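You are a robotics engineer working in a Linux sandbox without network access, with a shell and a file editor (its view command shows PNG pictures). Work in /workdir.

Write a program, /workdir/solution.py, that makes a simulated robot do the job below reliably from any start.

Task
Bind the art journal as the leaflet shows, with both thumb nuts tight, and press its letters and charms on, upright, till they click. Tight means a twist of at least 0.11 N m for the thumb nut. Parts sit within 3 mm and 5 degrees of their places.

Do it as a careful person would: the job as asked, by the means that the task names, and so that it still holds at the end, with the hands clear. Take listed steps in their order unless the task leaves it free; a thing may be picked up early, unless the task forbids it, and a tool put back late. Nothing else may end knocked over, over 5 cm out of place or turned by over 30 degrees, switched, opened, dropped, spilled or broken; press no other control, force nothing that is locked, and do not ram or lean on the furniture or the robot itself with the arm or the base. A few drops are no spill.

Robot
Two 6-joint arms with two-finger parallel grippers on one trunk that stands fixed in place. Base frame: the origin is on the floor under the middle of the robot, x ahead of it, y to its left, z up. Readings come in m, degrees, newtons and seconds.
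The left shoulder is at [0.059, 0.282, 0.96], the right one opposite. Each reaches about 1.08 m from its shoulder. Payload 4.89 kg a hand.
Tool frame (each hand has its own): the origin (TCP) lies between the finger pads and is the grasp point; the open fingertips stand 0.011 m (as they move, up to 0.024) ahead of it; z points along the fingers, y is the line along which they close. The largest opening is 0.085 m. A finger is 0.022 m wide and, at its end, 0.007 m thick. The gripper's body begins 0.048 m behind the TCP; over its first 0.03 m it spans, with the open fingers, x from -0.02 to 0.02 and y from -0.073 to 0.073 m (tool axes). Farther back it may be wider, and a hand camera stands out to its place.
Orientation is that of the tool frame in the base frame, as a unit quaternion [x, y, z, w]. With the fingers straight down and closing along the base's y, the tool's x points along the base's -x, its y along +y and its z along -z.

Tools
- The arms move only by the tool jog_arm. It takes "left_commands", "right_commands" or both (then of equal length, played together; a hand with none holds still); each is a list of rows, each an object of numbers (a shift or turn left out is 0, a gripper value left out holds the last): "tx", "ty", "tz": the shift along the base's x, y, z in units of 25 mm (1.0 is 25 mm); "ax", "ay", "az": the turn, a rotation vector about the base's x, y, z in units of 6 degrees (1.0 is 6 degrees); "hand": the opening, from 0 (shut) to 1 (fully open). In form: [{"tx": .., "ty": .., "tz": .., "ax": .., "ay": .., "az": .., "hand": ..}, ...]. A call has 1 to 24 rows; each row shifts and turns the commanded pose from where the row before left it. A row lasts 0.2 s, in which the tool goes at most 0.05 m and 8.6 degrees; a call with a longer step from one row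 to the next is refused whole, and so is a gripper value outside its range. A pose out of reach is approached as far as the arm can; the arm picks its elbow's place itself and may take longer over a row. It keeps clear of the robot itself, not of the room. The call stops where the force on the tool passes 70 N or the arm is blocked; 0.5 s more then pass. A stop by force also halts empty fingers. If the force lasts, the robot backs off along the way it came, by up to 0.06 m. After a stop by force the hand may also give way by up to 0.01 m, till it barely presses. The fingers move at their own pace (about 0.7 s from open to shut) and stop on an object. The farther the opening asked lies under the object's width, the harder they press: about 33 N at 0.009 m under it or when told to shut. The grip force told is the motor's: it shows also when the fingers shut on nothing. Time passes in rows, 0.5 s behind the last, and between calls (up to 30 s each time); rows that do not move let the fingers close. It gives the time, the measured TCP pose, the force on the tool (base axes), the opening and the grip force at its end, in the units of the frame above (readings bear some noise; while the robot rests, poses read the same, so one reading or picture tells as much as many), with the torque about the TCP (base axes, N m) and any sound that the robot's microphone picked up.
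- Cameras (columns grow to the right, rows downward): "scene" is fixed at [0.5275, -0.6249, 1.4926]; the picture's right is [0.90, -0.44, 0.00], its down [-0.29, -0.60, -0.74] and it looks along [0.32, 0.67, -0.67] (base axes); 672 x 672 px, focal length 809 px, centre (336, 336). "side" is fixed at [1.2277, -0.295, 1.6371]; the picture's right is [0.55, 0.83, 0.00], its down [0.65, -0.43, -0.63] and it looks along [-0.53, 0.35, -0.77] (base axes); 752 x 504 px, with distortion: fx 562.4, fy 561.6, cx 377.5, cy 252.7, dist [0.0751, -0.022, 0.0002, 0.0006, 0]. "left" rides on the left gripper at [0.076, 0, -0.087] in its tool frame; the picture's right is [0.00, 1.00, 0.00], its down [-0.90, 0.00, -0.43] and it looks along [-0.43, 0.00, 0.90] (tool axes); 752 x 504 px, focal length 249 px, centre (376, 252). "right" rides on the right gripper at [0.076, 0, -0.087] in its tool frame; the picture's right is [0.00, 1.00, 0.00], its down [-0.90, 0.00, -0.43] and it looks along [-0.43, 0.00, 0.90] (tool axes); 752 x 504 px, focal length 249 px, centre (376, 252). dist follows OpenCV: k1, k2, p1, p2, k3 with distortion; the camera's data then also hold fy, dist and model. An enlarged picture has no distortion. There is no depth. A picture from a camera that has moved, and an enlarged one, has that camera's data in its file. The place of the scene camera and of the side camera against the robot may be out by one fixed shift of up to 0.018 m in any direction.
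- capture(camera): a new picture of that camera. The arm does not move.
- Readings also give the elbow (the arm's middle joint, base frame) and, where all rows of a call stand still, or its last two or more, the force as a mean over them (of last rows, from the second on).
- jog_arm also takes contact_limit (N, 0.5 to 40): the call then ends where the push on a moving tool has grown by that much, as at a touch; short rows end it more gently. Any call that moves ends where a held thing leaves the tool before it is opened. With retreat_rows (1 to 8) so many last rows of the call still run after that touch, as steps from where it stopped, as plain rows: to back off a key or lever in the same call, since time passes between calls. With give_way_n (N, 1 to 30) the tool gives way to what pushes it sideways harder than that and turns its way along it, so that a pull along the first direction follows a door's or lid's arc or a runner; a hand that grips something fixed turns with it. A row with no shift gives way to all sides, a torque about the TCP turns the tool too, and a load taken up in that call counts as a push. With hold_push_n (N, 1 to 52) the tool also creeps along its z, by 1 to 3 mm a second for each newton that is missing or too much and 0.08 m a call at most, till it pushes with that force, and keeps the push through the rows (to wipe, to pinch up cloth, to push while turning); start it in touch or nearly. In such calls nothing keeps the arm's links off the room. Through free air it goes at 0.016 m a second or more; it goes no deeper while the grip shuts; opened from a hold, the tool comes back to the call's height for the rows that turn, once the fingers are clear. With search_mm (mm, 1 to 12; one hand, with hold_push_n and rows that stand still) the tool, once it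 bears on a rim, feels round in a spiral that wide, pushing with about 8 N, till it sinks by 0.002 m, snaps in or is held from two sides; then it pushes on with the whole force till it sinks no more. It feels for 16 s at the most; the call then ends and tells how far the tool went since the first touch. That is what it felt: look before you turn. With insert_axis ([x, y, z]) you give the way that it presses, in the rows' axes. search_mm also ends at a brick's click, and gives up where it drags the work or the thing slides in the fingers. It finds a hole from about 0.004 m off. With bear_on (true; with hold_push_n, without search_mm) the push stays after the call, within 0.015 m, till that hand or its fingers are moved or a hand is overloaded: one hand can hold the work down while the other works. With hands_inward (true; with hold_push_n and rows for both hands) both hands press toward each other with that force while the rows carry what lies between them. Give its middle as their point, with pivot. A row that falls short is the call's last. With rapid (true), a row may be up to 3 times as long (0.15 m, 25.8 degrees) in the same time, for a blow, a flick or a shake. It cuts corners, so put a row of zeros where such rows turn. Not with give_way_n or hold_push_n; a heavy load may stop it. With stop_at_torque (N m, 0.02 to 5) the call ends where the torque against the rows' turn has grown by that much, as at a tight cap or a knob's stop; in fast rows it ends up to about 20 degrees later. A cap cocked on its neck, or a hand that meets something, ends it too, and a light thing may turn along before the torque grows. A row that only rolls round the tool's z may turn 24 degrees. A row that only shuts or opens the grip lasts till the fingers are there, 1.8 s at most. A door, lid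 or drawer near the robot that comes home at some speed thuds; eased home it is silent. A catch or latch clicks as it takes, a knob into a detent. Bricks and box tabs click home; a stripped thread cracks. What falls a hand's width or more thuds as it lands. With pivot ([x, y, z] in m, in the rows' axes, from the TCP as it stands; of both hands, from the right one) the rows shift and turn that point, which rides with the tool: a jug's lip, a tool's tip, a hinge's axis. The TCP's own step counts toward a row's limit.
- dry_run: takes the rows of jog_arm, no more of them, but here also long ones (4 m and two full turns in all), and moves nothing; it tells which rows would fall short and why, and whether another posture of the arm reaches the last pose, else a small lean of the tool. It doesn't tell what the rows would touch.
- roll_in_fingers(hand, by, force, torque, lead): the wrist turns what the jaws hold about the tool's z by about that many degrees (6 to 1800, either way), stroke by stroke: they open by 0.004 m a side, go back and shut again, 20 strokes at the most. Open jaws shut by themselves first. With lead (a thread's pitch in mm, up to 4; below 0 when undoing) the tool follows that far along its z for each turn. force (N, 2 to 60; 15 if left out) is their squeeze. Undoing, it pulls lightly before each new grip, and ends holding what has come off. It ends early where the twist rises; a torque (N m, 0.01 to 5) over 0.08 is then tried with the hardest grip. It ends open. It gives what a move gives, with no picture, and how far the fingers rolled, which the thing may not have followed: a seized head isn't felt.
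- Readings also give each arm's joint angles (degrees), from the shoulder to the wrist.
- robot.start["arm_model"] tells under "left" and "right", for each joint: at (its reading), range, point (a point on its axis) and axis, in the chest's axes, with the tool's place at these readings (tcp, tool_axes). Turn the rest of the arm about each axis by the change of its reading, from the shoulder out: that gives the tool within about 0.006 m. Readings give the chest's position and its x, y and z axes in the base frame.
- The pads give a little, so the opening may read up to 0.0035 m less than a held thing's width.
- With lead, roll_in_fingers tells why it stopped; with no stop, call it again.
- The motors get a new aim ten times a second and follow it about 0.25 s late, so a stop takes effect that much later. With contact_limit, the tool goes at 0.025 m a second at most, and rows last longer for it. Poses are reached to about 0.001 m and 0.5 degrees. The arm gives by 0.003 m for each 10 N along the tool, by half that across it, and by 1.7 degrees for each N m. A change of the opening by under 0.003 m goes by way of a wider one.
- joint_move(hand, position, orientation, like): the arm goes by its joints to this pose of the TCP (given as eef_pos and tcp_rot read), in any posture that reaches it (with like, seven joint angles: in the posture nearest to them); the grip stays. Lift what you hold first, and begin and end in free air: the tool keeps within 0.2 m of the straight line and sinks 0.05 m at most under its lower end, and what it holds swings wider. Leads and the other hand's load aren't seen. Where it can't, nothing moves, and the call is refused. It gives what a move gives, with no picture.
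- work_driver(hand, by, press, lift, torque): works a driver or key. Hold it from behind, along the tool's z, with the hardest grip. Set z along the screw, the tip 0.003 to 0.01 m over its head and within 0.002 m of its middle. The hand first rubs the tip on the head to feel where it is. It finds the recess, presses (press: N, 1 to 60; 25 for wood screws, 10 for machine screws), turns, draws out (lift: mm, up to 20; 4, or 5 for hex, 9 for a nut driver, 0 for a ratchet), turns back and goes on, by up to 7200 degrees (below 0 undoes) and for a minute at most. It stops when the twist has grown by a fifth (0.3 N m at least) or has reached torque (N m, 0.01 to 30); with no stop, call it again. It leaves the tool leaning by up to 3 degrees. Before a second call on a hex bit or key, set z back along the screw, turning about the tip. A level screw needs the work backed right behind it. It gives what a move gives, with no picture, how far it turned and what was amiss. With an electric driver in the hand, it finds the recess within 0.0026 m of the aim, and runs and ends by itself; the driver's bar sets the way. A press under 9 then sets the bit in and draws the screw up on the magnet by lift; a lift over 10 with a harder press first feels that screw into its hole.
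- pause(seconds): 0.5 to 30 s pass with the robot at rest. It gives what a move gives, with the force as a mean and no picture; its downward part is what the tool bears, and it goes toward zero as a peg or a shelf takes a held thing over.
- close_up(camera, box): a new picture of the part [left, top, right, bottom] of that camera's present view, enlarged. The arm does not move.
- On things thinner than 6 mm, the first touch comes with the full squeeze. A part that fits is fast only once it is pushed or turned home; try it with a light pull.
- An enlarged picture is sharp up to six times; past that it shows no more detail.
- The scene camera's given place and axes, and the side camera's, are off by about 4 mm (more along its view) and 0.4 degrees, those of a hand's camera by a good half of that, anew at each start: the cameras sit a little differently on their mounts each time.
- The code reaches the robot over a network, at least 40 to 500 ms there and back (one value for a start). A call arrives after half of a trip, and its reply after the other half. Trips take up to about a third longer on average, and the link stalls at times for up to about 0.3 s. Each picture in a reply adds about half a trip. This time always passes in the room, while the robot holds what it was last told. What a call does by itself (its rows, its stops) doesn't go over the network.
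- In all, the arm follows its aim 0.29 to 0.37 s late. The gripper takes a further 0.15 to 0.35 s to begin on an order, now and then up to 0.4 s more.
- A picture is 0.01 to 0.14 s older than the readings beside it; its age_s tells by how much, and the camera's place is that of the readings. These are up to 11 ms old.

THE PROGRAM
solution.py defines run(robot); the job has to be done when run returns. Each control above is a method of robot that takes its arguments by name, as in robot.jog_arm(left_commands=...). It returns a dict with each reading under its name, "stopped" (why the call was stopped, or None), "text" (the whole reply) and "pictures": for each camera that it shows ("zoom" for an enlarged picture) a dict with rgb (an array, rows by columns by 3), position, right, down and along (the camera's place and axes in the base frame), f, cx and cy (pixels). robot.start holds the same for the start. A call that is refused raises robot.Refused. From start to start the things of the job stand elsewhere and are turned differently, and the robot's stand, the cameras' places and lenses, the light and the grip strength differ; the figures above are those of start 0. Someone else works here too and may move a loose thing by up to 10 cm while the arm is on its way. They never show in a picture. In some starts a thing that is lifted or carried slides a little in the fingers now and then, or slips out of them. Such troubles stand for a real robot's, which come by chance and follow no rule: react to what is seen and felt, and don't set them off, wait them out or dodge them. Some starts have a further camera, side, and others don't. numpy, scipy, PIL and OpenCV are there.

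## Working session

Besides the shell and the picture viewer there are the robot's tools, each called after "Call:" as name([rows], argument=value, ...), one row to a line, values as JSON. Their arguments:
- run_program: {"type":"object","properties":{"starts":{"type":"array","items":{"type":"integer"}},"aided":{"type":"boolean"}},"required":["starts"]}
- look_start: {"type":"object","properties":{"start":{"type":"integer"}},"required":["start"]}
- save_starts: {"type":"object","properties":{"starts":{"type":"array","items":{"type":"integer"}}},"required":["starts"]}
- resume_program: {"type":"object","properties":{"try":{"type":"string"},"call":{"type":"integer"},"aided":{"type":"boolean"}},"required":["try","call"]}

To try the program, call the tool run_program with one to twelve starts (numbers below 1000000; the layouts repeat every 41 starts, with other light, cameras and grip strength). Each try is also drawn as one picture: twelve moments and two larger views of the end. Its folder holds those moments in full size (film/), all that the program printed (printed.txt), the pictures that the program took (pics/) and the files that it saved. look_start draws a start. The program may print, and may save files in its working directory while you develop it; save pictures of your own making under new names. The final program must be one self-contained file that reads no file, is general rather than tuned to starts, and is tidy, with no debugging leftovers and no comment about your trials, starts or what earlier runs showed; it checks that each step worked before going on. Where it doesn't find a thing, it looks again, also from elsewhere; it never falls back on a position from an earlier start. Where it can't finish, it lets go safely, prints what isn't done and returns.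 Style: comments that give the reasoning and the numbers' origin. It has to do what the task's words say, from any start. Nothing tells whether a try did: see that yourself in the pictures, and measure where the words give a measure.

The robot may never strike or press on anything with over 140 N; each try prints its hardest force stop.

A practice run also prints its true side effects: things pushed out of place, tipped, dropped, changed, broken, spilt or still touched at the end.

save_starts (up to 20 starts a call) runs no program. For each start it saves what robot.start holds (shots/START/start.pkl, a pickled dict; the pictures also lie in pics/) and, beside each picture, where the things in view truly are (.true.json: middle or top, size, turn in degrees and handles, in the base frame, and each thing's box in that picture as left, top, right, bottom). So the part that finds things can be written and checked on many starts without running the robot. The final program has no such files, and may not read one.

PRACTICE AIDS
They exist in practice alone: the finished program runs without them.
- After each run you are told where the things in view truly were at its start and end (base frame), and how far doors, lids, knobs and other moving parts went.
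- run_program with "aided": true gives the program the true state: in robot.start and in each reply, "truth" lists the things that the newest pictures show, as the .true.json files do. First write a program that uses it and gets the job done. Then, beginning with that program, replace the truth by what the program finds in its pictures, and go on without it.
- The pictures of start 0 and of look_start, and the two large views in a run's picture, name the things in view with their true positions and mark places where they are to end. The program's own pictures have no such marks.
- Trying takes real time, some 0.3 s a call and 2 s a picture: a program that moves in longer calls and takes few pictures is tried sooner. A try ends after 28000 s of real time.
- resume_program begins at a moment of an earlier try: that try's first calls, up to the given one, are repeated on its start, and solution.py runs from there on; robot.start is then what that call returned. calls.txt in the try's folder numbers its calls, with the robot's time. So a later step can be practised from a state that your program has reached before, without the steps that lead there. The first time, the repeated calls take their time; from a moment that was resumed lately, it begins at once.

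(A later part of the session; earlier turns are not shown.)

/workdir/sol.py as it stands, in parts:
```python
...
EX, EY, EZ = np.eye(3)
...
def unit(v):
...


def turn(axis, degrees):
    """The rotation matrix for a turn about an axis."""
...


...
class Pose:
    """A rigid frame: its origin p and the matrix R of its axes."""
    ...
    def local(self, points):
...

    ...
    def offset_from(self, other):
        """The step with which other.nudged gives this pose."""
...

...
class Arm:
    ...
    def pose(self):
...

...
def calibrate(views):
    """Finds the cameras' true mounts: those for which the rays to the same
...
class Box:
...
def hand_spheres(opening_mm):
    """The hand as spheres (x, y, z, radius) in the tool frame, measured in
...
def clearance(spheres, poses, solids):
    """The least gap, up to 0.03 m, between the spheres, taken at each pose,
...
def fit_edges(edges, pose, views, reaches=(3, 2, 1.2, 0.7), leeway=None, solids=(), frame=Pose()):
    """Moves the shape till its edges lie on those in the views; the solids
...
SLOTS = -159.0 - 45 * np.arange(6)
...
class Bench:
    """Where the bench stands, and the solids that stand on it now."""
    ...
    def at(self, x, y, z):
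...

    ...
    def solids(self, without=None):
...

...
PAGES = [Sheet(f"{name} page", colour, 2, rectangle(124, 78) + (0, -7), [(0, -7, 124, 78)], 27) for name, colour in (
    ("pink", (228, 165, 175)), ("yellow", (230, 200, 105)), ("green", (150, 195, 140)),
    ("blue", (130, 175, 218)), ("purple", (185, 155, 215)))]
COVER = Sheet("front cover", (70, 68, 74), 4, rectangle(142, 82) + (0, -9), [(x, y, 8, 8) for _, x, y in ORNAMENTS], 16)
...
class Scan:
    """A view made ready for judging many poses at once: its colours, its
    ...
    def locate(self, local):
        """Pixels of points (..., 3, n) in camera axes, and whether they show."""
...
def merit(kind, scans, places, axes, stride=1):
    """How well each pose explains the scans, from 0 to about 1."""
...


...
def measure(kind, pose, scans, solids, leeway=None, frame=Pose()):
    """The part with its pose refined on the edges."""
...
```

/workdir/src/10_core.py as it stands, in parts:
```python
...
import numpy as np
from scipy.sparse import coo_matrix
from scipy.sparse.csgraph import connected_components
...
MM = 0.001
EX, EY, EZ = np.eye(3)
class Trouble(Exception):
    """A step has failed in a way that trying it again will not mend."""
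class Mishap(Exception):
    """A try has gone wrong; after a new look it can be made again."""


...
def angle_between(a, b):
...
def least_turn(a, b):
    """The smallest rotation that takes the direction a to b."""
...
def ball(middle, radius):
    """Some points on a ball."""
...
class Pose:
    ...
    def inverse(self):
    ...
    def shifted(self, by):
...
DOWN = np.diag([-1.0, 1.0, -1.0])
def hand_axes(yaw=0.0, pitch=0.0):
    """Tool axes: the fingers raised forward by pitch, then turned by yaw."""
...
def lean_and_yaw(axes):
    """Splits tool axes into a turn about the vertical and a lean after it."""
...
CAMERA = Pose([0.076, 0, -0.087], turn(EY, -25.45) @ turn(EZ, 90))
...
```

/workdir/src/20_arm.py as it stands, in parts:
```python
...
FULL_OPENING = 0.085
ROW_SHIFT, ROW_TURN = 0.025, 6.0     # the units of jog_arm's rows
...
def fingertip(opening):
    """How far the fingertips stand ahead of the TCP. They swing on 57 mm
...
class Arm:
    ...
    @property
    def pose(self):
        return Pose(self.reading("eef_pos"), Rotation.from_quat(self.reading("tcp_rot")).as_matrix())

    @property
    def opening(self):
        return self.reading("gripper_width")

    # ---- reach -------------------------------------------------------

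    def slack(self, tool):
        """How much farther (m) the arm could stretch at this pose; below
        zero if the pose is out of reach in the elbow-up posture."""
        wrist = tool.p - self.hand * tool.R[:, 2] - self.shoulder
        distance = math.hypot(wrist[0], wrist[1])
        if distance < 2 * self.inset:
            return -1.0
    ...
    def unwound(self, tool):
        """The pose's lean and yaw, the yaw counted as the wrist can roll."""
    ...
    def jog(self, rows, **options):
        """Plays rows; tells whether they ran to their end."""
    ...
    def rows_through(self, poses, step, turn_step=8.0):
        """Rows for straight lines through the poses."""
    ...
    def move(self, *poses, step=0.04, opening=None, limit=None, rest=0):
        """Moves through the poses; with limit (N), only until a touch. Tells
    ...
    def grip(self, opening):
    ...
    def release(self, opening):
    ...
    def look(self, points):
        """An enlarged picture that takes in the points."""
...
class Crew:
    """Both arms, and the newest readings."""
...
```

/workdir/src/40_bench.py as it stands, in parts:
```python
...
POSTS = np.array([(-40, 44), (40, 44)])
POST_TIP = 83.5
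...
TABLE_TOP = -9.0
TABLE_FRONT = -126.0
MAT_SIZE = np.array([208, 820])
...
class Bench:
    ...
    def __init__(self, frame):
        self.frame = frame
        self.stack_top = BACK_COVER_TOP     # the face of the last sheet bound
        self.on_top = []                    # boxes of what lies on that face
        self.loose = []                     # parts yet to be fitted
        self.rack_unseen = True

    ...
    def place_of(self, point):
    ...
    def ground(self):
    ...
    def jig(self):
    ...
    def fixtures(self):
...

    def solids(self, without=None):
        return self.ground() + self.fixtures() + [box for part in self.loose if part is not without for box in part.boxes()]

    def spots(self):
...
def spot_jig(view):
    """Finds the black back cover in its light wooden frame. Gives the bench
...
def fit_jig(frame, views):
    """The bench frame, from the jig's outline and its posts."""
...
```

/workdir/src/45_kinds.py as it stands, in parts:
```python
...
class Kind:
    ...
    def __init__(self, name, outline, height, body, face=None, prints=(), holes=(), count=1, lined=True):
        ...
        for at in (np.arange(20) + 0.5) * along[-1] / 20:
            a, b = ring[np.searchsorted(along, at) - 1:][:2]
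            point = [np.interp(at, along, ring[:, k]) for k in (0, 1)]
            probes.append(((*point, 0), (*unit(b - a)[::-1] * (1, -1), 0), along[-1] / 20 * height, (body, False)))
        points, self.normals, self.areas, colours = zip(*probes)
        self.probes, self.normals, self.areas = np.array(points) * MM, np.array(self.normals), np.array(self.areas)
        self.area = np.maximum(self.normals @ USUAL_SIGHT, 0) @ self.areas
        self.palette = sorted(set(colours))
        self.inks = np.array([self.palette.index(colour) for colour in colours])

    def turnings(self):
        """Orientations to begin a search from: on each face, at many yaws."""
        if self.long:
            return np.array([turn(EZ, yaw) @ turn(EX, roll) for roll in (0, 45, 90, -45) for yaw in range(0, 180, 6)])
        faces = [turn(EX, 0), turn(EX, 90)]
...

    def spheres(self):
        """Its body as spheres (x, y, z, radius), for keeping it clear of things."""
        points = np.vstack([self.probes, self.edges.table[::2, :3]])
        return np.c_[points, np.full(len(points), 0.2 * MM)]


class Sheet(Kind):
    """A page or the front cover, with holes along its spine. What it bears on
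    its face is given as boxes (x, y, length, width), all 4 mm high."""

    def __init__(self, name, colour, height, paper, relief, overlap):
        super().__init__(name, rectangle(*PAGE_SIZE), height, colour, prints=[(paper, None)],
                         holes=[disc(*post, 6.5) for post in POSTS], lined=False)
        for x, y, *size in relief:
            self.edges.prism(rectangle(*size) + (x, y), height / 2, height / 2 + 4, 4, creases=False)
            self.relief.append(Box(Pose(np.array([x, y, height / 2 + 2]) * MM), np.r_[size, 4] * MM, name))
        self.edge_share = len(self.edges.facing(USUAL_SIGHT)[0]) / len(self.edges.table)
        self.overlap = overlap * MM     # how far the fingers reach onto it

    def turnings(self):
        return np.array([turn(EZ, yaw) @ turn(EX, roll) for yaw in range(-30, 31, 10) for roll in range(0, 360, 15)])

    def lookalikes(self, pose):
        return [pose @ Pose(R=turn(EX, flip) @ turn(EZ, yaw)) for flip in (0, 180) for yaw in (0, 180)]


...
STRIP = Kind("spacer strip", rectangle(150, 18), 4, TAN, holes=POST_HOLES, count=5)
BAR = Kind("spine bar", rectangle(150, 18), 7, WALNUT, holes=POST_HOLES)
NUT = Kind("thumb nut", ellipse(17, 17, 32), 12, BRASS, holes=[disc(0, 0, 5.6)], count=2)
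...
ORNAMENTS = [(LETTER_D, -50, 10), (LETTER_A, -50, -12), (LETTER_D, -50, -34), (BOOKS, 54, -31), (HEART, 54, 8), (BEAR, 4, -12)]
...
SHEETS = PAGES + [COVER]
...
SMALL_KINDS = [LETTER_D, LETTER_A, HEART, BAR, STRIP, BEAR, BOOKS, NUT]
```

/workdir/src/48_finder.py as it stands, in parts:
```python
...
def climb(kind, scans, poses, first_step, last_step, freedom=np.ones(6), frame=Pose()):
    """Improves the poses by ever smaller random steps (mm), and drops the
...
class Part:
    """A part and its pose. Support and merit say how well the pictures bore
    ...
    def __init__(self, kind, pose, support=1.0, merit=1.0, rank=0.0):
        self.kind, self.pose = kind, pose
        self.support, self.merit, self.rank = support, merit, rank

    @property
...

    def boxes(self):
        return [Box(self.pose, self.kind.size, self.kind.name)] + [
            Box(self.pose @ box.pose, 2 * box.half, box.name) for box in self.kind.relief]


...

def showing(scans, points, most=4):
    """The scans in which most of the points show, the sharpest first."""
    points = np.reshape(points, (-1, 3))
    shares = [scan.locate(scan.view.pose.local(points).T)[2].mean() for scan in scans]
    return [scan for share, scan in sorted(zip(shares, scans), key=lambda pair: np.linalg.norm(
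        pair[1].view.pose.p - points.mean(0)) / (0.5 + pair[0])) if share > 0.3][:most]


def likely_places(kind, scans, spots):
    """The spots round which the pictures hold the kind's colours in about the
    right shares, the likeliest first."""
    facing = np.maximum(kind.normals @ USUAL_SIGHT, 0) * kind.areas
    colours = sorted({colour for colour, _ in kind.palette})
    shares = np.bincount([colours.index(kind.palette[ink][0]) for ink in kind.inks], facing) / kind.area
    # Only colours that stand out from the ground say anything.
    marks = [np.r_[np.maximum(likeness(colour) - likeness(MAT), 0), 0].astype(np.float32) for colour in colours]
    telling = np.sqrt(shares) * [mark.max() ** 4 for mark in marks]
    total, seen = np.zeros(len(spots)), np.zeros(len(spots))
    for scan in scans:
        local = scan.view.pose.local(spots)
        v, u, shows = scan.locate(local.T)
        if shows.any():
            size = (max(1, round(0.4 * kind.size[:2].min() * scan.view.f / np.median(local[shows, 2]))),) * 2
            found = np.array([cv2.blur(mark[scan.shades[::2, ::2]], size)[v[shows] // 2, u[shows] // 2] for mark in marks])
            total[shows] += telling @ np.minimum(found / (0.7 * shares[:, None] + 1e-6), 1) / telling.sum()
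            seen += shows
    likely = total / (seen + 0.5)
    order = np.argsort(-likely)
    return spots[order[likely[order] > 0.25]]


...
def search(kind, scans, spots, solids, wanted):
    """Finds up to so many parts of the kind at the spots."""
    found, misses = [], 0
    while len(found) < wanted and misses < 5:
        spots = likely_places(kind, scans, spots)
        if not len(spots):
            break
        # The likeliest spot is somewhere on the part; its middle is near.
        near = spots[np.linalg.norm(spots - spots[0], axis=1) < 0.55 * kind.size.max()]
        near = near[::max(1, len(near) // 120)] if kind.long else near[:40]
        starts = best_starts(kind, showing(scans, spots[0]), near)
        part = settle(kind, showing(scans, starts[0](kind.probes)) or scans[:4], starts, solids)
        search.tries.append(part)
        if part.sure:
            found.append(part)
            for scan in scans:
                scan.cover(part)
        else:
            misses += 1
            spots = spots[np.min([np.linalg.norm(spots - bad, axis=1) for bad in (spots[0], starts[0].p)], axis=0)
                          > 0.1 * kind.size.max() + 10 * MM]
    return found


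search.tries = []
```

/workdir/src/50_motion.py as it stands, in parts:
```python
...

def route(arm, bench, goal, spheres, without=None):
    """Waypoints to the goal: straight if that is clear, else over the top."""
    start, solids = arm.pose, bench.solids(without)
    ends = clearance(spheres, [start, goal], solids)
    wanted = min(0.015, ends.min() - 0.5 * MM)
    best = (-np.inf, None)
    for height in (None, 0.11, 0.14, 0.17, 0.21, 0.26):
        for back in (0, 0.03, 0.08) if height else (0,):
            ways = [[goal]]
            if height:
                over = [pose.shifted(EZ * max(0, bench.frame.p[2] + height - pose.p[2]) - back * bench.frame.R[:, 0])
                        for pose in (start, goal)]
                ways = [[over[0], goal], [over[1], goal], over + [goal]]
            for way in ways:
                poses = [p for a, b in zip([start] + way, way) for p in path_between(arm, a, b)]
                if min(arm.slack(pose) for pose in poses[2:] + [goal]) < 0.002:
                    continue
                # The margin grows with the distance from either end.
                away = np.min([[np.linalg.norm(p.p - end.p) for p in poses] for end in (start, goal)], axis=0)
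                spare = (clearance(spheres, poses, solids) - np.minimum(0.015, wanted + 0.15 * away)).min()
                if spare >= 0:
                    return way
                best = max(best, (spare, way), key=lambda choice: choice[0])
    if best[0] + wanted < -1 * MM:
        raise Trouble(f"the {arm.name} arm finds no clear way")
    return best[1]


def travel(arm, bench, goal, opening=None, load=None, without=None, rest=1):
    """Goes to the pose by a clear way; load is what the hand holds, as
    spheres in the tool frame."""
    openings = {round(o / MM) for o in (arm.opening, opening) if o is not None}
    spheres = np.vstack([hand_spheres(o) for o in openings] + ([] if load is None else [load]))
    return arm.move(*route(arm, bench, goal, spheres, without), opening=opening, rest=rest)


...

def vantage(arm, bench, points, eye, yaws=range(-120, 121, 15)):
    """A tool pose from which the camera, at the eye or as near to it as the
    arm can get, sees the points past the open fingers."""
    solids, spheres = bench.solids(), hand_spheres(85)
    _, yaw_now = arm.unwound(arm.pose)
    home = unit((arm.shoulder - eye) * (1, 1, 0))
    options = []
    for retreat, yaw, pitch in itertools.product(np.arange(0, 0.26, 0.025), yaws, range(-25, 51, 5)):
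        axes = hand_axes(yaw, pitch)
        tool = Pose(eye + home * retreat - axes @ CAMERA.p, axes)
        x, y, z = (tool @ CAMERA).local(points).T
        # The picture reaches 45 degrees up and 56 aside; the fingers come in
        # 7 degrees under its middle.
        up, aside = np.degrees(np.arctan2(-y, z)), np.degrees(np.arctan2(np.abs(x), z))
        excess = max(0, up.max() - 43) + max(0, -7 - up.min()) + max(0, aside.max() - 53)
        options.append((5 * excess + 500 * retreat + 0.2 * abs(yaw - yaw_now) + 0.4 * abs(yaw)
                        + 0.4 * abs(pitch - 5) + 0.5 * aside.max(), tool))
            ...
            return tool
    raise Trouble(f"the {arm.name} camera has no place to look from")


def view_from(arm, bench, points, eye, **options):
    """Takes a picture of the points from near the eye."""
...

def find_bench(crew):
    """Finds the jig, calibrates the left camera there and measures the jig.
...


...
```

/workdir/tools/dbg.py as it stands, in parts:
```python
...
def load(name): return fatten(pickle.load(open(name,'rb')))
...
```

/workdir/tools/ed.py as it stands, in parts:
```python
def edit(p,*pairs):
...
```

View /workdir/view/a.png

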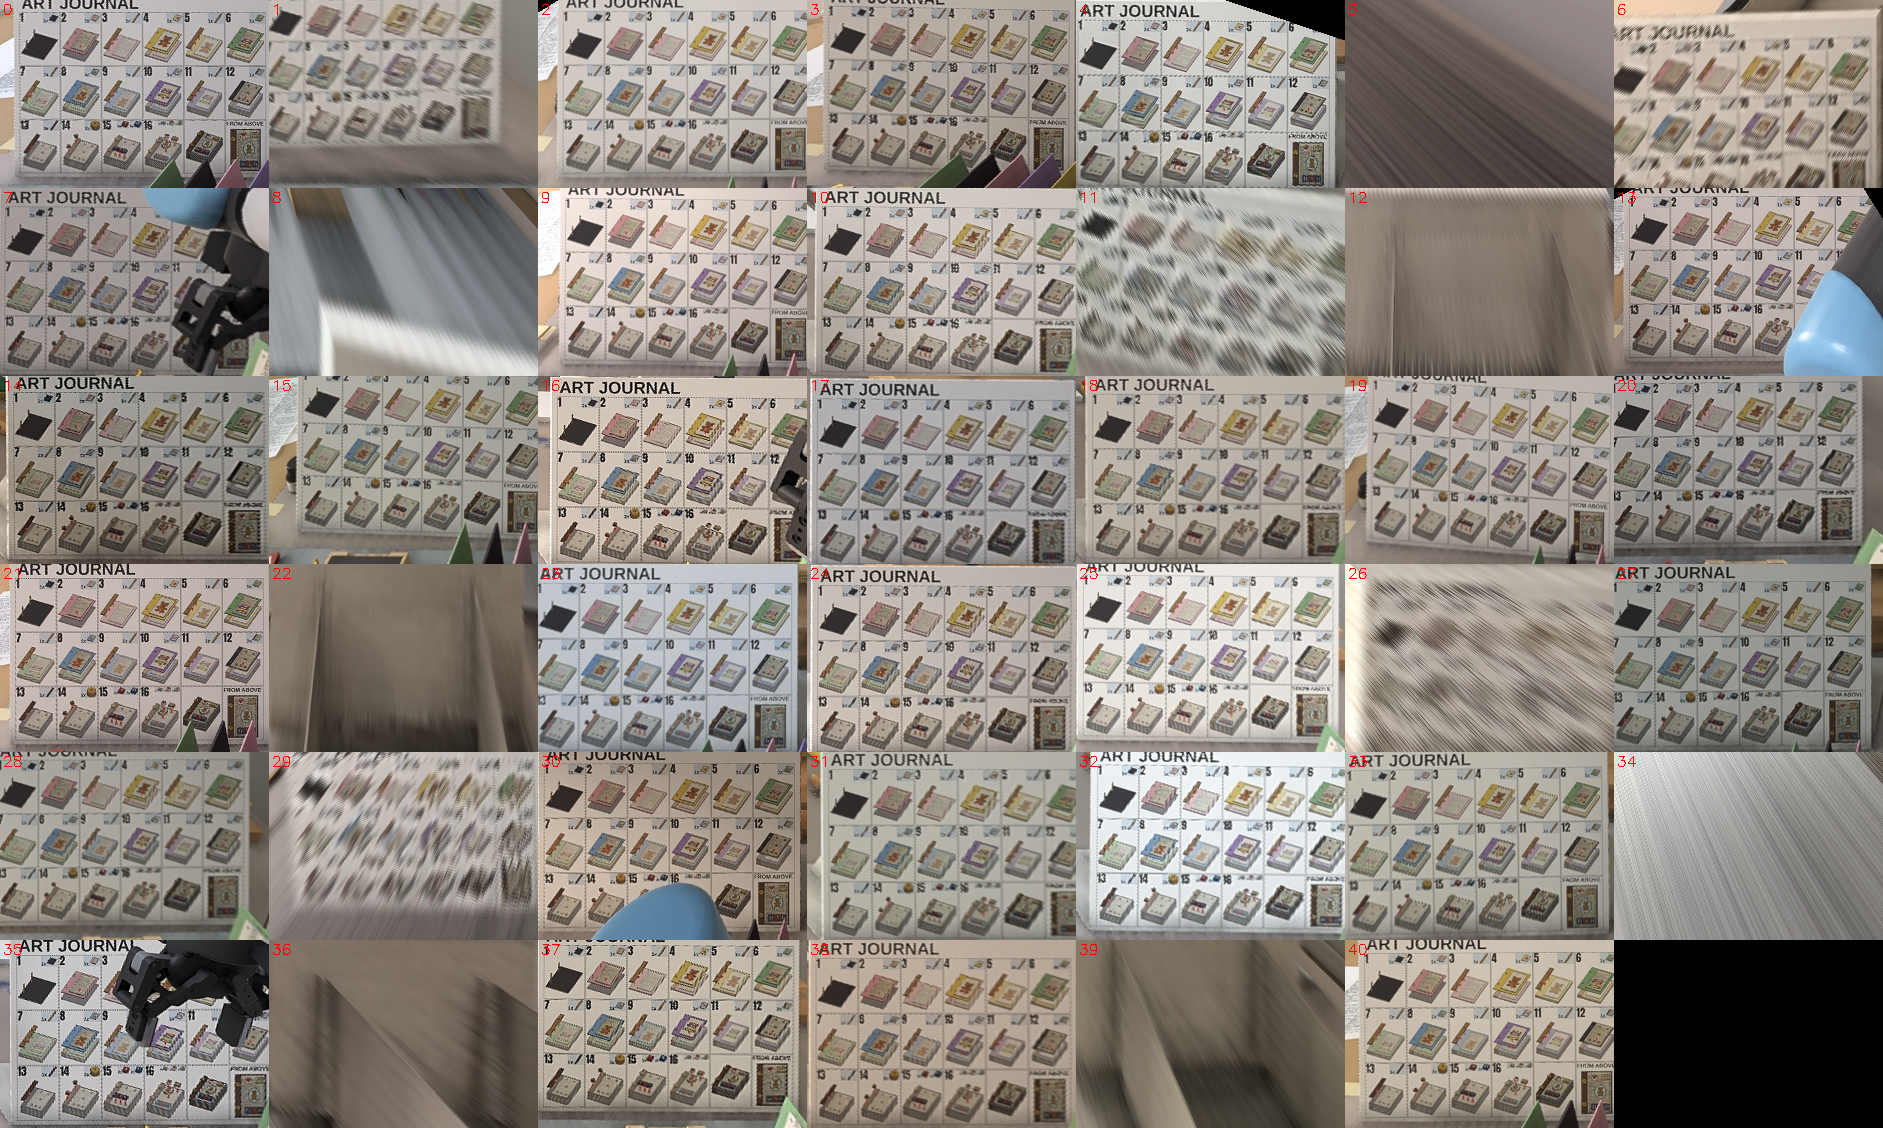

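```bash
cd /workdir; cat > /tmp/r.py <<'E'
import sys; sys.path[:0]=['/workdir','/workdir/tools']
from sol import *; from dbg import *; from truth import *
order=[PAGES[2],COVER,PAGES[0],PAGES[4],PAGES[1],PAGES[3]]
col={}; ims=[]
for s in range(12):
    V=load(f'/workdir/runs/014_start{s}/V.pkl'); b=Bench(Pose(V['K'])); b.rack_unseen=False
    poses=[Pose(b.at(0,y-1.7,54),turn(EX,-91)) for y in SLOTS]
    boxes=[Box(p,[.15,.108,.002],'sheet') for p in poses]
    M=np.zeros((6,6))
    for j,(k,p) in enumerate(zip(order,poses)):
        scans=[Scan(v,b.solids()+[x for i,x in enumerate(boxes) if i!=j]) for v in V['rack']] if s<4 else None
        if not scans: continue
        for i,kk in enumerate(order): M[j,i]=merit(kk,scans,p.p[None],p.R[None])[0]
        f=measure(k,p,scans,b.solids()+[x for i,x in enumerate(boxes) if i!=j])
        if s<2: print(k.name,f.pose.offset_from(p)*([1000]*3+[57.3]*3),f.support,f.merit)
        for sc in scans:
            P=p(k.probes); fa=(k.normals@unit(p.local(sc.view.pose.p))>.05)&(abs(k.normals[:,2])>.5); v,u,sh=sc.locate(sc.view.pose.local(P).T)
            i=sc.shades[v,u]; rgb=((np.c_[i//48//48,i//48%48,i%48]+.5)/48)**2*300
            if (fa&sh).sum()>3: col.setdefault((k.name,k.normals[fa][0,2]),[]).append(np.median(rgb[fa&sh],0))
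    if s<2: print(M)
    if s<2: ims+= [v.rgb[...,::-1] for v in V['rack']]
np.set_printoptions(precision=0)
for k,v in sorted(col.items()): print(k,len(v),np.median(v,0),np.std(v,0))
print(ims[0].shape)
cv2.imwrite('/workdir/view/a.png',cv2.resize(np.vstack([np.hstack(ims[:2]),np.hstack(ims[2:])]),None,fx=.7,fy=.7,interpolation=cv2.INTER_AREA))
E
python3 /tmp/r.py
```

```text
green page [ 0.03 -1.17  0.12  0.97  0.2  -0.83] 0.44201725721359253 0.37890125153306453
front cover [ 0.51 -0.08  0.17  0.95  0.16  0.01] 0.7309240698814392 0.22889940690291125
pink page [-1.77 -0.33 -0.23  0.25  0.24 -0.2 ] 0.5025013089179993 0.33983449741985544
purple page [ 0.57 -1.37  0.43  0.06 -0.62 -1.25] 0.521809458732605 0.3623873904170222
yellow page [ 1.48 -0.48 -0.35 -0.31 -0.11 -0.05] 0.5449540019035339 0.3032705723022992
blue page [ 0.01  0.2   1.1   0.87 -0.07  0.83] 0.510412335395813 0.3674303483107941
[[ 0.37 -0.03  0.13  0.13  0.16  0.13]
 [ 0.1   0.22  0.13  0.11  0.1   0.1 ]
 [ 0.15 -0.    0.34  0.16  0.15  0.15]
 [ 0.24  0.15  0.27  0.36  0.24  0.24]
 [ 0.23  0.16  0.23  0.23  0.3   0.23]
 [ 0.25  0.11  0.26  0.25  0.25  0.3 ]]
green page [ 0.44  0.36  0.74 -0.45 -0.15  0.05] 0.7084885239601135 0.4452045497601144
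front cover [ 0.6   0.54 -0.14  0.84 -0.11 -0.04] 0.7249212861061096 0.20871412659611635
pink page [-1.22 -1.97 -0.26 -0.25 -0.22  0.07] 0.5832674503326416 0.3627983161747504
purple page [-0.74 -2.06  0.6  -0.01 -0.18 -0.16] 0.47618600726127625 0.3263733135656634
yellow page [ 0.63  0.29  0.38  1.22 -0.18 -0.11] 0.5148910880088806 0.3329427407595326
blue page [-0.79 -2.03  1.3  -0.44 -0.14 -0.08] 0.5053390860557556 0.3637206384939576
[[0.46 0.   0.19 0.19 0.21 0.19]
 [0.07 0.13 0.09 0.07 0.07 0.07]
 [0.18 0.02 0.38 0.19 0.18 0.18]
 [0.21 0.16 0.25 0.33 0.21 0.21]
 [0.24 0.18 0.24 0.24 0.33 0.24]
 [0.27 0.12 0.27 0.27 0.27 0.31]]
('blue page', np.float64(1.0)) 8 [245.  84.  94.] [ 75.  97. 105.]
('front cover', np.float64(-1.0)) 4 [35. 31. 31.] [0. 1. 1.]
('green page', np.float64(-1.0)) 8 [ 91. 106.  73.] [ 8. 12.  9.]
('pink page', np.float64(-1.0)) 4 [125.  90.  93.] [8. 7. 6.]
('pink page', np.float64(1.0)) 4 [230. 191. 196.] [14. 13. 11.]
('purple page', np.float64(-1.0)) 4 [86. 72. 86.] [7. 6. 8.]
('purple page', np.float64(1.0)) 4 [206. 181. 233.] [15. 11. 14.]
('yellow page', np.float64(1.0)) 4 [258. 233. 129.] [12. 13.  7.]
(504, 752, 3)
```

View /workdir/view/a.png

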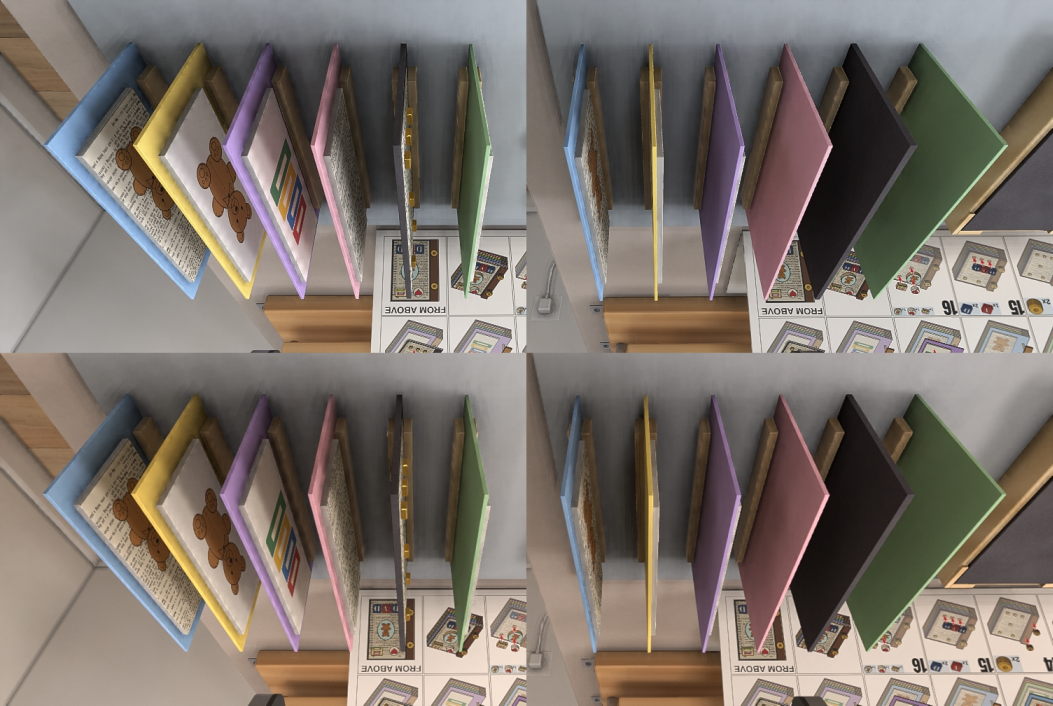

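```bash
cd /workdir; cut -c1-330 runs/017_start4/log.txt; echo; cut -c1-200 runs/016_start45/log.txt | head -40; ls runs/016_start45; tail -5 runs/016_start45/calls.txt
```

```text
True
cover [ 1.54 -0.53 63.42] -0.7869286508455684 3.5993203346680334 0.6266624927520752
nut [771.8  222.24 794.89] 0.24244554340839386
nut gripped t 359.7 p [772.1 222.  815.5] F [0.4, 0.2, 0.0] T [0.02, -0.01, 0.01] w 0.0168 39.6  {}
in hand [ 0.19 -0.54 -0.16 -0.04 -1.31 -0.  ] 0.3327232301235199
touch t 366.4 p [668.4 103.8 896.5] F [-0.5, 0.1, 1.4] T [-0.12, -0.04, -0.02] w 0.0168 40.1 stopped in row 4 (left hand): the force on the tool changed by as much as was asked; the c {}
bottom [-39.67  43.68  80.73]
turned t 368.6 p [668.1 103.5 896.1] F [-1.0, 0.7, 2.1] T [-0.02, -0.02, 0.07] w 0.0168 39.9  {}
   TEXT time_s: 368.6 left_eef_pos: [0.6681, 0.1035, 0.8961] left_tcp_rot: [0.892, 0.452, 0.0, 0.002] left_contact_force: [-1.0, 0.7, 2.1] left_wrist_torque: [-0.02, -0.02, 0.07] left_gripper_width: 0.0168 left_gripper_force: 39.9 left_joint angles: [16.2, 31.9, 0.0, 85.9, 117.9, 89.9, -110.1] left_elbow: [0.2753, 0.3514, 1.3213
(array([-0., -0.,  0.]), -126.25492201668848)
roll t 418.8 p [667.9 104.1 895.3] F [0.2, -0.5, 0.5] T [0.01, 0.01, 0.03] w 0.0262 0.1  {'fingers rolled': 720.0, 'strokes': 5}
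   TEXT time_s: 418.8 left_eef_pos: [0.6679, 0.1041, 0.8953] left_tcp_rot: [0.893, 0.451, -0.005, 0.002] left_contact_force: [0.2, -0.5, 0.5] left_mean force: [-0.07, -0.16, 0.2] left_wrist_torque: [0.01, 0.01, 0.03] left_gripper_width: 0.0262 left_gripper_force: 0.1 left_joint angles: [16.0, 32.0, 0.0, 85.7, 117.5, 89.4, -110.4
(array([-0.01,  0.01,  0.  ]), -126.4088701685175)
roll t 469.6 p [667.  102.9 894.1] F [1.2, 0.3, 0.4] T [-0.01, -0.02, -0.04] w 0.0262 0.0  {'fingers rolled': 720.0, 'strokes': 5}
   TEXT time_s: 469.6 left_eef_pos: [0.667, 0.1029, 0.8941] left_tcp_rot: [0.894, 0.447, -0.006, -0.006] left_contact_force: [1.2, 0.3, 0.4] left_mean force: [-0.28, 0.13, 0.0] left_wrist_torque: [-0.01, -0.02, -0.04] left_gripper_width: 0.0262 left_gripper_force: 0.0 left_joint angles: [16.3, 32.5, 0.0, 85.0, 116.5, 90.0, -110.
(array([0.01, 0.02, 0.  ]), -126.86989764584403)
roll t 520.5 p [667.7 102.9 892.7] F [0.6, 0.0, -1.1] T [0.02, -0.03, -0.03] w 0.0262 0.0  {'fingers rolled': 720.0, 'strokes': 5}
   TEXT time_s: 520.5 left_eef_pos: [0.6677, 0.1029, 0.8927] left_tcp_rot: [0.892, 0.452, -0.006, -0.01] left_contact_force: [0.6, 0.0, -1.1] left_mean force: [-0.15, 0.06, -0.04] left_wrist_torque: [0.02, -0.03, -0.03] left_gripper_width: 0.0262 left_gripper_force: 0.0 left_joint angles: [16.4, 32.8, 0.0, 84.6, 116.1, 90.4, -10
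(array([0.01, 0.02, 0.  ]), -126.25492201668848)
roll t 571.4 p [668.8 103.4 890.9] F [0.3, -0.4, 0.1] T [0.01, 0.0, -0.02] w 0.0262 0.0  {'fingers rolled': 720.0, 'strokes': 5}
   TEXT time_s: 571.4 left_eef_pos: [0.6688, 0.1034, 0.8909] left_tcp_rot: [0.893, 0.449, -0.007, -0.01] left_contact_force: [0.3, -0.4, 0.1] left_mean force: [0.15, 0.06, 0.17] left_wrist_torque: [0.01, 0.0, -0.02] left_gripper_width: 0.0262 left_gripper_force: 0.0 left_joint angles: [16.3, 33.0, 0.0, 84.5, 116.1, 90.3, -110.3]
(array([0.01, 0.02, 0.  ]), -126.61354111819693)
tile [636.42 -37.25 792.22] 12.427394998633785 0.4608966112136841
tile gripped t 589.3 p [637.2 -37.4 815.1] F [1.0, 0.3, 0.3] T [0.01, -0.02, 0.0] w 0.022 39.5  {}
in hand [ 0.69  0.7  -0.57  3.34  0.05  0.04] 0.7218865752220154
touch t 595.5 p [658.8  23.9 880.7] F [-0.2, -0.5, 0.7] T [-0.01, -0.04, 0.0] w 0.022 40.0 stopped in row 5 (left hand): the force on the tool changed by as much as was asked; the c {'heard': 'snap'}
bottom [-50.53 -34.63   1.35]
   TEXT time_s: 595.5 left_eef_pos: [0.6588, 0.0239, 0.8807] left_tcp_rot: [0.712, 0.702, 0.0, -0.009] left_contact_force: [-0.2, -0.5, 0.7] left_wrist_torque: [-0.01, -0.04, 0.0] left_gripper_width: 0.022 left_gripper_force: 40.0 left_joint angles: [22.9, 37.4, 0.0, 78.8, 115.3, 90.4, -67.9] left_elbow: [0.2944, 0.3114, 1.2953]
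push 5 t 597.3 p [658.9  23.7 880.2] F [-1.3, -0.9, 5.5] T [0.09, 0.01, 0.02] w 0.022 39.6  {}
   TEXT time_s: 597.3 left_eef_pos: [0.6589, 0.0237, 0.8802] left_tcp_rot: [0.711, 0.703, 0.001, -0.009] left_contact_force: [-1.3, -0.9, 5.5] left_mean force: [-0.8, -0.22, 4.33] left_wrist_torque: [0.09, 0.01, 0.02] left_gripper_width: 0.022 left_gripper_force: 39.6 left_joint angles: [22.9, 37.5, 0.0, 78.8, 115.3, 90.5, -67.8
bottom [-50.39 -34.82   0.87]
push 10 t 599.0 p [658.9  23.7 879.7] F [-2.4, 0.4, 10.6] T [0.12, 0.02, 0.04] w 0.022 39.7  {}
   TEXT time_s: 599.0 left_eef_pos: [0.6589, 0.0237, 0.8797] left_tcp_rot: [0.711, 0.703, 0.001, -0.01] left_contact_force: [-2.4, 0.4, 10.6] left_mean force: [-1.37, 0.28, 9.25] left_wrist_torque: [0.12, 0.02, 0.04] left_gripper_width: 0.022 left_gripper_force: 39.7 left_joint angles: [22.9, 37.5, 0.0, 78.7, 115.3, 90.6, -67.8]
bottom [-50.42 -34.82   0.37]
push 16 t 600.8 p [659.   23.6 879.5] F [-3.2, 1.2, 15.1] T [0.14, 0.01, 0.02] w 0.022 39.8  {}
   TEXT time_s: 600.8 left_eef_pos: [0.659, 0.0236, 0.8795] left_tcp_rot: [0.711, 0.703, 0.001, -0.01] left_contact_force: [-3.2, 1.2, 15.1] left_mean force: [-2.79, 0.36, 14.45] left_wrist_torque: [0.14, 0.01, 0.02] left_gripper_width: 0.022 left_gripper_force: 39.8 left_joint angles: [22.9, 37.6, 0.0, 78.7, 115.3, 90.6, -67.8]
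bottom [-50.31 -34.93   0.17]
push 25 t 602.6 p [659.   23.5 879.1] F [-4.4, 0.8, 25.9] T [0.07, 0.13, 0.02] w 0.022 39.4  {}
   TEXT time_s: 602.6 left_eef_pos: [0.659, 0.0235, 0.8791] left_tcp_rot: [0.712, 0.702, 0.0, -0.007] left_contact_force: [-4.4, 0.8, 25.9] left_mean force: [-4.86, 0.07, 23.05] left_wrist_torque: [0.07, 0.13, 0.02] left_gripper_width: 0.022 left_gripper_force: 39.4 left_joint angles: [22.9, 37.6, 0.0, 78.9, 115.7, 90.4, -67.9] 
bottom [-50.24 -35.19  -0.22]

----- pink page
taken t 33.0 p [ 637.3 -188.9  902.7] F [-0.4, 0.4, -0.2] T [0.0, 0.01, 0.0] w 0.0065 22.2  {}
lifted t 34.5 p [ 636.9 -188.9 1012.8] F [-0.6, -0.5, -0.1] T [-0.02, 0.02, 0.0] w 0.0065 22.2  {}
hover t 38.5 p [638.8  29.3 883.1] F [-1.8, -0.2, 0.1] T [-0.04, 0.01, 0.01] w 0.0065 22.0  {}
look t 40.8 p [773.   95.4 998.9] F [0.2, 0.2, -0.1] T [0.01, -0.02, 0.0] w 0.0849 0.1  {}
fit [-0.49 -0.37 -1.83  0.89 -0.09  0.04] 0.8297000527381897 [0.13 0.1  0.2  5.63 4.98 1.55]
aligned [array([-39.65,  44.36,  89.52]), array([40.35, 44.21, 89.84])]
down 0.034 False t 44.8 p [637.5  29.5 849.7] F [0.2, -0.3, 1.0] T [-0.03, 0.09, -0.04] w 0.0065 21.8 stopped in row 7 (right hand): the force on the tool changed by as much as was asked; the  {}
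out t 48.4 p [594.4  17.8 849.8] F [0.1, -1.2, 0.3] T [0.0, 0.0, 0.01] w 0.0139 0.1  {}
strip [-83.52 325.59   9.78] -89.9516587415879 0.674321711063385
True
gripped t 62.4 p [625.8 385.2 820.8] F [-1.0, 0.4, 0.5] T [-0.03, 0.0, -0.03] w 0.0182 23.1  {}
in hand [ 0.22  1.14  0.77 -0.11  0.81  0.01] 0.915870189666748 133
aligned [array([-39.8 ,  44.35,  88.54]), array([40.2 , 44.62, 88.62])]
down t 72.2 p [708.4 103.5 849.7] F [-1.8, -0.5, 1.7] T [-0.04, 0.05, 0.01] w 0.0182 23.3 stopped in row 11 (left hand): the force on the tool changed by as much as was asked; the  {}
bottom 37.478778378347705 tip 37.127475193883654 stack 36.0
----- yellow page
taken t 84.3 p [ 638.9 -278.8  903.7] F [0.2, -0.2, -0.6] T [-0.04, 0.03, 0.0] w 0.0063 21.9  {}
lifted t 85.9 p [ 638.5 -278.5 1014. ] F [0.3, -0.9, -0.6] T [0.0, 0.03, 0.0] w 0.0063 21.9  {}
hover t 89.8 p [638.6  27.7 882.2] F [-0.1, 0.0, 0.0] T [0.01, -0.01, 0.01] w 0.0063 22.2  {}
look t 92.2 p [772.7  94.7 999. ] F [1.2, 0.2, 0.2] T [-0.02, -0.01, 0.03] w 0.0853 0.0  {}
fit [-1.42  2.94 -1.93  0.73  0.05  3.05] 0.8648808002471924 [0.12 0.09 0.18 5.41 4.75 1.44]
aligned [array([-39.86,  44.26,  90.12]), array([40.14, 44.  , 90.32])]
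down 0.029 True t 95.8 p [637.6  30.3 852.9] F [-0.5, -0.6, 0.0] T [-0.01, 0.03, -0.02] w 0.0063 21.9  {}
out t 99.0 p [593.6  21.2 852.9] F [1.0, -0.2, -0.6] T [0.02, 0.02, 0.02] w 0.0139 0.0  {}
strip [-41.68 325.66   9.7 ] -89.93237069926411 0.8022227883338928
True
gripped t 112.9 p [666.7 385.4 821.1] F [0.2, 0.1, -0.2] T [-0.02, 0.01, -0.02] w 0.0179 22.7  {}
in hand [-0.32  0.44  2.38 -0.03  2.06 -0.38] 0.7792700529098511 133
aligned [array([-39.51,  44.32,  89.56]), array([40.48, 44.69, 89.24])]
down t 120.9 p [709.  103.6 896.6] F [0.6, -0.1, 0.9] T [0.02, -0.07, -0.01] w 0.0179 23.1 stopped in row 3 (left hand): the force on the tool changed by as much as was asked; the c {}
bottom 85.60077541164884 tip 84.02956278705804 stack 42.0
----- green page
taken t 133.0 p [637.1 -98.2 903.2] F [-0.3, 0.6, -0.5] T [-0.01, 0.02, -0.03] w 0.0064 22.1  {}
lifted t 134.6 p [ 637.9  -98.3 1013.1] F [-0.2, 0.1, -0.2] T [0.02, 0.01, 0.0] w 0.0064 21.8  {}
hover t 138.6 p [635.7  30.  883.3] F [0.4, 0.6, -0.8] T [-0.01, 0.02, -0.01] w 0.0064 22.2  {}
look t 140.8 p [773.   94.2 999.5] F [0.7, 0.0, -0.5] T [-0.03, 0.02, -0.02] w 0.085 0.0  {}
fit [ 0.19 -0.71 -1.22  0.48  0.04 -0.01] 0.8037164807319641 [0.13 0.11 0.21 6.06 5.45 1.75]
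aligned [array([-39.37,  42.67,  89.25]), array([40.63, 42.92, 88.8 ])]
down 0.022 False t 145.1 p [637.5  28.5 878.1] F [0.3, 0.0, -0.6] T [-0.01, -0.01, 0.01] w 0.0064 22.1 stopped in row 3 (right hand): the force on the tool changed by as much as was asked; the  {}
V.pkl
calls.txt
film
film.png
log.txt
pics
printed.txt
solution.py
179 314.3 s jog_arm
180 315.7 s jog_arm
181 317.5 s jog_arm
182 319.0 s jog_arm
183 320.2 s jog_arm
```

```bash
cd /workdir; cat > /tmp/e.py <<'E'
import sys; sys.path[:0]=['/workdir/tools']
from ed import edit
edit('src/10_core.py',
('''    """A try has gone wrong; after a new look it can be made again."""
''','''    """A try has gone wrong near a point; after a new look there it can be
    made again."""

    def __init__(self, text, point):
        super().__init__(text)
        self.point = point
'''))
edit('src/20_arm.py',
('''    # ---- reach -----''','''    def spheres(self, *openings):
        """The hand at these openings, with its load, in the tool frame."""
        spheres = [hand_spheres(o) for o in {round(o / MM) for o in openings or (self.opening,)}]
        return np.vstack(spheres + ([self.load.spheres()] if self.load else []))

    def boxes(self):
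        """Roughly, the room that the hand and its wrist take up."""
        return [Box(self.pose @ Pose(np.array(middle) * MM), np.array(size) * MM, "hand")
                for middle, size in (((0, 0, -25), (44, 146, 100)), ((18, 0, -200), (180, 130, 250)))]

    # ---- reach -----'''))
edit('src/45_kinds.py',
('''        self.inks = np.array([self.palette.index(colour) for colour in colours])
''','''        self.inks = np.array([self.palette.index(colour) for colour in colours])
        # Its skin: points all over it, closest where fingers meet its sides.
        rim = np.c_[[np.interp(np.arange(0, along[-1], 2.0), along, ring[:, k]) for k in (0, 1)]].T
        self.skin = np.vstack([np.c_[np.vstack([rim, outline]), np.full(len(rim) + len(outline), z)] * MM
                               for z in np.linspace(-height / 2, height / 2, 5)] + [self.probes])
'''),
(('''
    def spheres(self):
        """Its body as spheres''','''

class Sheet'''),''),
('''        self.overlap = overlap * MM ''','''        self.overlap = overlap * MM '''))
edit('src/48_finder.py',
('''        self.support, self.merit, self.rank = support, merit, rank
''','''        self.support, self.merit, self.rank = support, merit, rank
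'''),
('''    def boxes(self):
        return [Box(self.pose, self.kind.size''','''    def at(self, pose):
        return Part(self.kind, pose, self.support, self.merit)

    def surroundings(self, margin=0.02):
        """Points that a picture of it should take in."""
        signs = np.array(list(itertools.product((-1, 1), repeat=3)))
        return self.pose(signs * (self.kind.size / 2 + margin * np.array([1, 1, 0.3])))

    def spheres(self):
        """Its body as spheres (x, y, z, radius), for keeping it clear of things."""
        points = self.pose(np.vstack([self.kind.probes, self.kind.edges.table[::2, :3]]))
        return np.c_[points, np.zeros(len(points))]

    def boxes(self):
        return [Box(self.pose, self.kind.size'''),
('''        search.tries.append(part)
''',''),
('''

search.tries = []''',''))
edit('src/40_bench.py',
('''        self.loose = []                     # parts yet to be fitted
''','''        self.loose = []                     # parts in known places, yet to be fitted
        self.fitted = []
        self.failed_grasps = []
'''),
('''    def solids(self, without=None):
        return self.ground() + self.fixtures() + [box for part in self.loose if part is not without for box in part.boxes()]
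''','''    def solids(self, *without):
        return self.ground() + self.fixtures() + [box for part in self.loose if part not in without for box in part.boxes()]

    def lying(self, kind):
        return [part for part in self.loose if part.kind is kind]

    def missing(self, kind):
        """How many parts of the kind are in no known place."""
        return kind.count - sum(part.kind is kind for part in self.loose + self.fitted)

    def level(self, x, y, z, yaw=0):
        """A level pose at this place."""
        return Pose(self.at(x, y, z), self.frame.R @ turn(EZ, yaw))
'''))
edit('src/50_motion.py',
('''def route(arm, bench, goal, spheres, without=None):
    """Waypoints to the goal: straight if that is clear, else over the top."""
    start, solids = arm.pose, bench.solids(without)
''','''def route(arm, bench, goal, spheres):
    """Waypoints to the goal: straight if that is clear, else over the top."""
    start, solids = arm.pose, bench.solids() + arm.other.boxes()
'''),
('''        raise Trouble(f"the {arm.name} arm finds no clear way")''','''        raise Mishap(f"the {arm.name} arm finds no clear way", goal.p)'''),
(('def travel(','def vantage('),'''def travel(arm, bench, goal, opening=None, rest=1):
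    """Goes to the pose by a clear way."""
    spheres = arm.spheres(arm.opening, arm.opening if opening is None else opening)
    if not arm.move(*route(arm, bench, goal, spheres), opening=opening, rest=rest):
        raise Mishap(f"the {arm.name} arm was stopped on its way", arm.pose.p)


def park(arm, bench):
    """Takes the arm out of the other one's way."""
    place = np.array([0.48, 0.45 * arm.side, bench.frame.p[2] + 0.27])
    if np.linalg.norm(arm.pose.p - place) > 0.03:
        travel(arm, bench, Pose(place, DOWN), rest=0)


'''),
('''    solids, spheres = bench.solids(), hand_spheres(85)
''','''    solids, spheres = bench.solids() + arm.other.boxes(), hand_spheres(85)
'''),
('''    raise Trouble(f"the {arm.name} camera has no place to look from")''','''    raise Mishap(f"the {arm.name} camera has no place to look from", points.mean(0))'''),
(('def find_bench(',None),''))
E
python3 /tmp/e.py
cat > src/55_survey.py <<'E'
# ======================================================================
# Taking stock of the bench
# ======================================================================

def calibration_views(arm, bench):
    """Pictures of the leaflet's print and the jig. The turns between them
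    show the mount's sideways error, the tilts its error along the view."""
    target, views = bench.at(70, 0, 45), []
    for yaw, pitch, distance in ((0, 10, 0.32), (-65, 5, 0.3), (-30, 45, 0.3), (-10, 20, 0.24), (45, 15, 0.3), (-15, -10, 0.3)):
        for extra in range(0, 40, 4):
            axes = hand_axes(yaw * arm.side, pitch + extra)
            eye = target - distance * axes @ unit([-0.45, 0, 0.89]) - extra * 1.5 * MM * bench.frame.R[:, 0]
            tool = Pose(eye - axes @ CAMERA.p, axes)
            if arm.slack(tool) > 0.015 and clearance(hand_spheres(85), [tool], bench.solids())[0] > 0.025:
                travel(arm, bench, tool, opening=FULL_OPENING)
                views.append(arm.look(ball(target, 0.48 * distance)))
                break
    return views


def find_bench(crew):
    """Finds the jig and measures it, to a millimetre or two for now. Gives
    the bench and the pictures of it."""
    arm, other = crew.left, crew.right
    other.move(Pose([0.48, -0.45, max(other.pose.p[2], 1.1)], DOWN))
    for x, y, pitch in ((0.6, 0.08, 25), (0.6, 0.25, 30), (0.6, -0.05, 30), (0.7, 0.1, 15), (0.48, 0.1, 25)):
        arm.move(Pose([x, y, 1.13], hand_axes(0, pitch)), opening=FULL_OPENING, rest=1)
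        frame = spot_jig(arm.look(ball(arm.pose([0.03, 0, 0.3]), 0.19)))
        if frame is None:
            continue
        views = calibration_views(arm, Bench(frame))
        if calibrate(views):
            fit = fit_jig(frame, views)
            if fit.support > 0.4:
                return Bench(fit.pose), views
    raise Trouble("the jig was not found")


def view_of_patch(arm, bench, x, y, eye, z=(0,), **options):
    """A picture of the part of the bench within these ranges."""
    points = np.array([bench.at(*corner) for corner in itertools.product(x, y, z)])
    return view_from(arm, bench, points, bench.at(*eye), **options)


def bench_views(crew, bench, aside=0):
    """Overlapping pictures of the bench left of the rack, by turns from the
    front and from above, and two that look in behind the jig."""
    park(crew.right, bench)
    views = [view_of_patch(crew.left, bench, (78, 125), (-75, 75), (70, y, 230)) for y in (150, -120)]
    for x, y in ((-20, -100), (-120, 20), (0, 130), (-120, 240), (0, 350), (-120, 460)):
        views.append(view_of_patch(crew.left, bench, (-145, 170), (y + aside - 130, y + aside + 130),
                                   (x, y + aside, 290), yaws=range(-30, 31, 15)))
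    return views


def rack_views(crew, bench):
    """Pictures of the sheets' faces and of their backs."""
    park(crew.left, bench)
    return [view_of_patch(crew.right, bench, (-110, 100), (-430, -120), (-190, y, 280), (0, 110), yaws=range(-30, 31, 15))
            for y in (-140, -400)]


def views_round(crew, bench, point, radius):
    """Pictures of a spot from three sides."""
    arm = crew.left if bench.place_of(point)[1] > -150 else crew.right
    park(arm.other, bench)
    return [view_from(arm, bench, ball(point, radius), point + bench.frame.R @ np.array(way) * (0.11 + radius))
            for way in ((-0.6, 0.35, 0.9), (0, 0.05, 1.1), (-0.3, -0.5, 0.95))]


def slot_pose(bench, y):
    """A sheet stands on its spine and faces the jig, leaning back a little."""
    return Pose(bench.at(0, y - 1.7, 54), bench.frame.R @ turn(EX, -91))


def read_rack(bench, views):
    """Tells by their colours which sheet stands in which slot."""
    bench.rack_unseen = False
    standing = [Part(PAGES[0], slot_pose(bench, y)) for y in SLOTS]
    merits, measured = np.zeros((len(SLOTS), len(SHEETS))), {}
    for slot, here in enumerate(standing):
        solids = bench.solids() + [part.boxes()[0] for part in standing if part is not here]
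        scans = [Scan(view, solids) for view in views]
        for number, kind in enumerate(SHEETS):
            merits[slot, number] = merit(kind, scans, here.pose.p[None], here.pose.R[None])[0]
        measured[slot] = scans, solids
    for slot, number in zip(*linear_sum_assignment(-merits)):
        bench.loose.append(measure(SHEETS[number], standing[slot].pose, *measured[slot], (3, 1, 2, 2, 1, 1)))


def take_stock(bench, views):
    """Brings the list of loose parts up to date with the pictures."""
    known = [part for part in bench.loose if part.kind in SMALL_KINDS]
    solids = bench.solids(*known)
    scans = [Scan(view, solids) for view in views]
    for part in sorted(known, key=lambda part: SMALL_KINDS.index(part.kind)):
        near = showing(scans, part.pose(part.kind.probes), share=0.75)
        if len(near) > 1:
            bench.loose.remove(part)
            part = measure(part.kind, part.pose, near, solids)
            if not (part.sure and part.support > 0.55):
                continue
            bench.loose.append(part)
        for scan in scans:
            scan.cover(part)
    spots = bench.spots()
    for kind in SMALL_KINDS:
        bench.loose += search(kind, scans, spots, solids, bench.missing(kind))


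def survey(crew):
    """Calibrates both cameras and finds the bench and the parts on it."""
    bench, of_jig = find_bench(crew)
    of_bench = bench_views(crew, bench)
    park(crew.left, bench)
    of_jig += calibration_views(crew.right, bench)
    of_rack = rack_views(crew, bench)
    if not calibrate(of_jig + of_bench + of_rack):
        raise Trouble("the hand cameras could not be calibrated")
    bench.frame = fit_jig(bench.frame, of_jig + of_bench[:5]).pose
    read_rack(bench, of_rack)
    take_stock(bench, of_bench)
    return bench


def look_for(crew, bench, kind):
    """Searches the whole bench till a part of the kind is found."""
    for aside in (0, 60, -50, 120):
        if bench.lying(kind):
            return
        take_stock(bench, bench_views(crew, bench, aside))
        if not bench.lying(kind):
            take_stock(bench, rack_views(crew, bench))
    if not bench.lying(kind):
        raise Trouble(f"no {kind.name} can be found")
E
cat > src/60_grasping.py <<'E'
# ======================================================================
# Choosing a grasp
# ======================================================================

PAD_HALF_WIDTH = 11 * MM
APPROACH = 0.045        # the straight way in to a grasp, along the fingers


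class Grasp:
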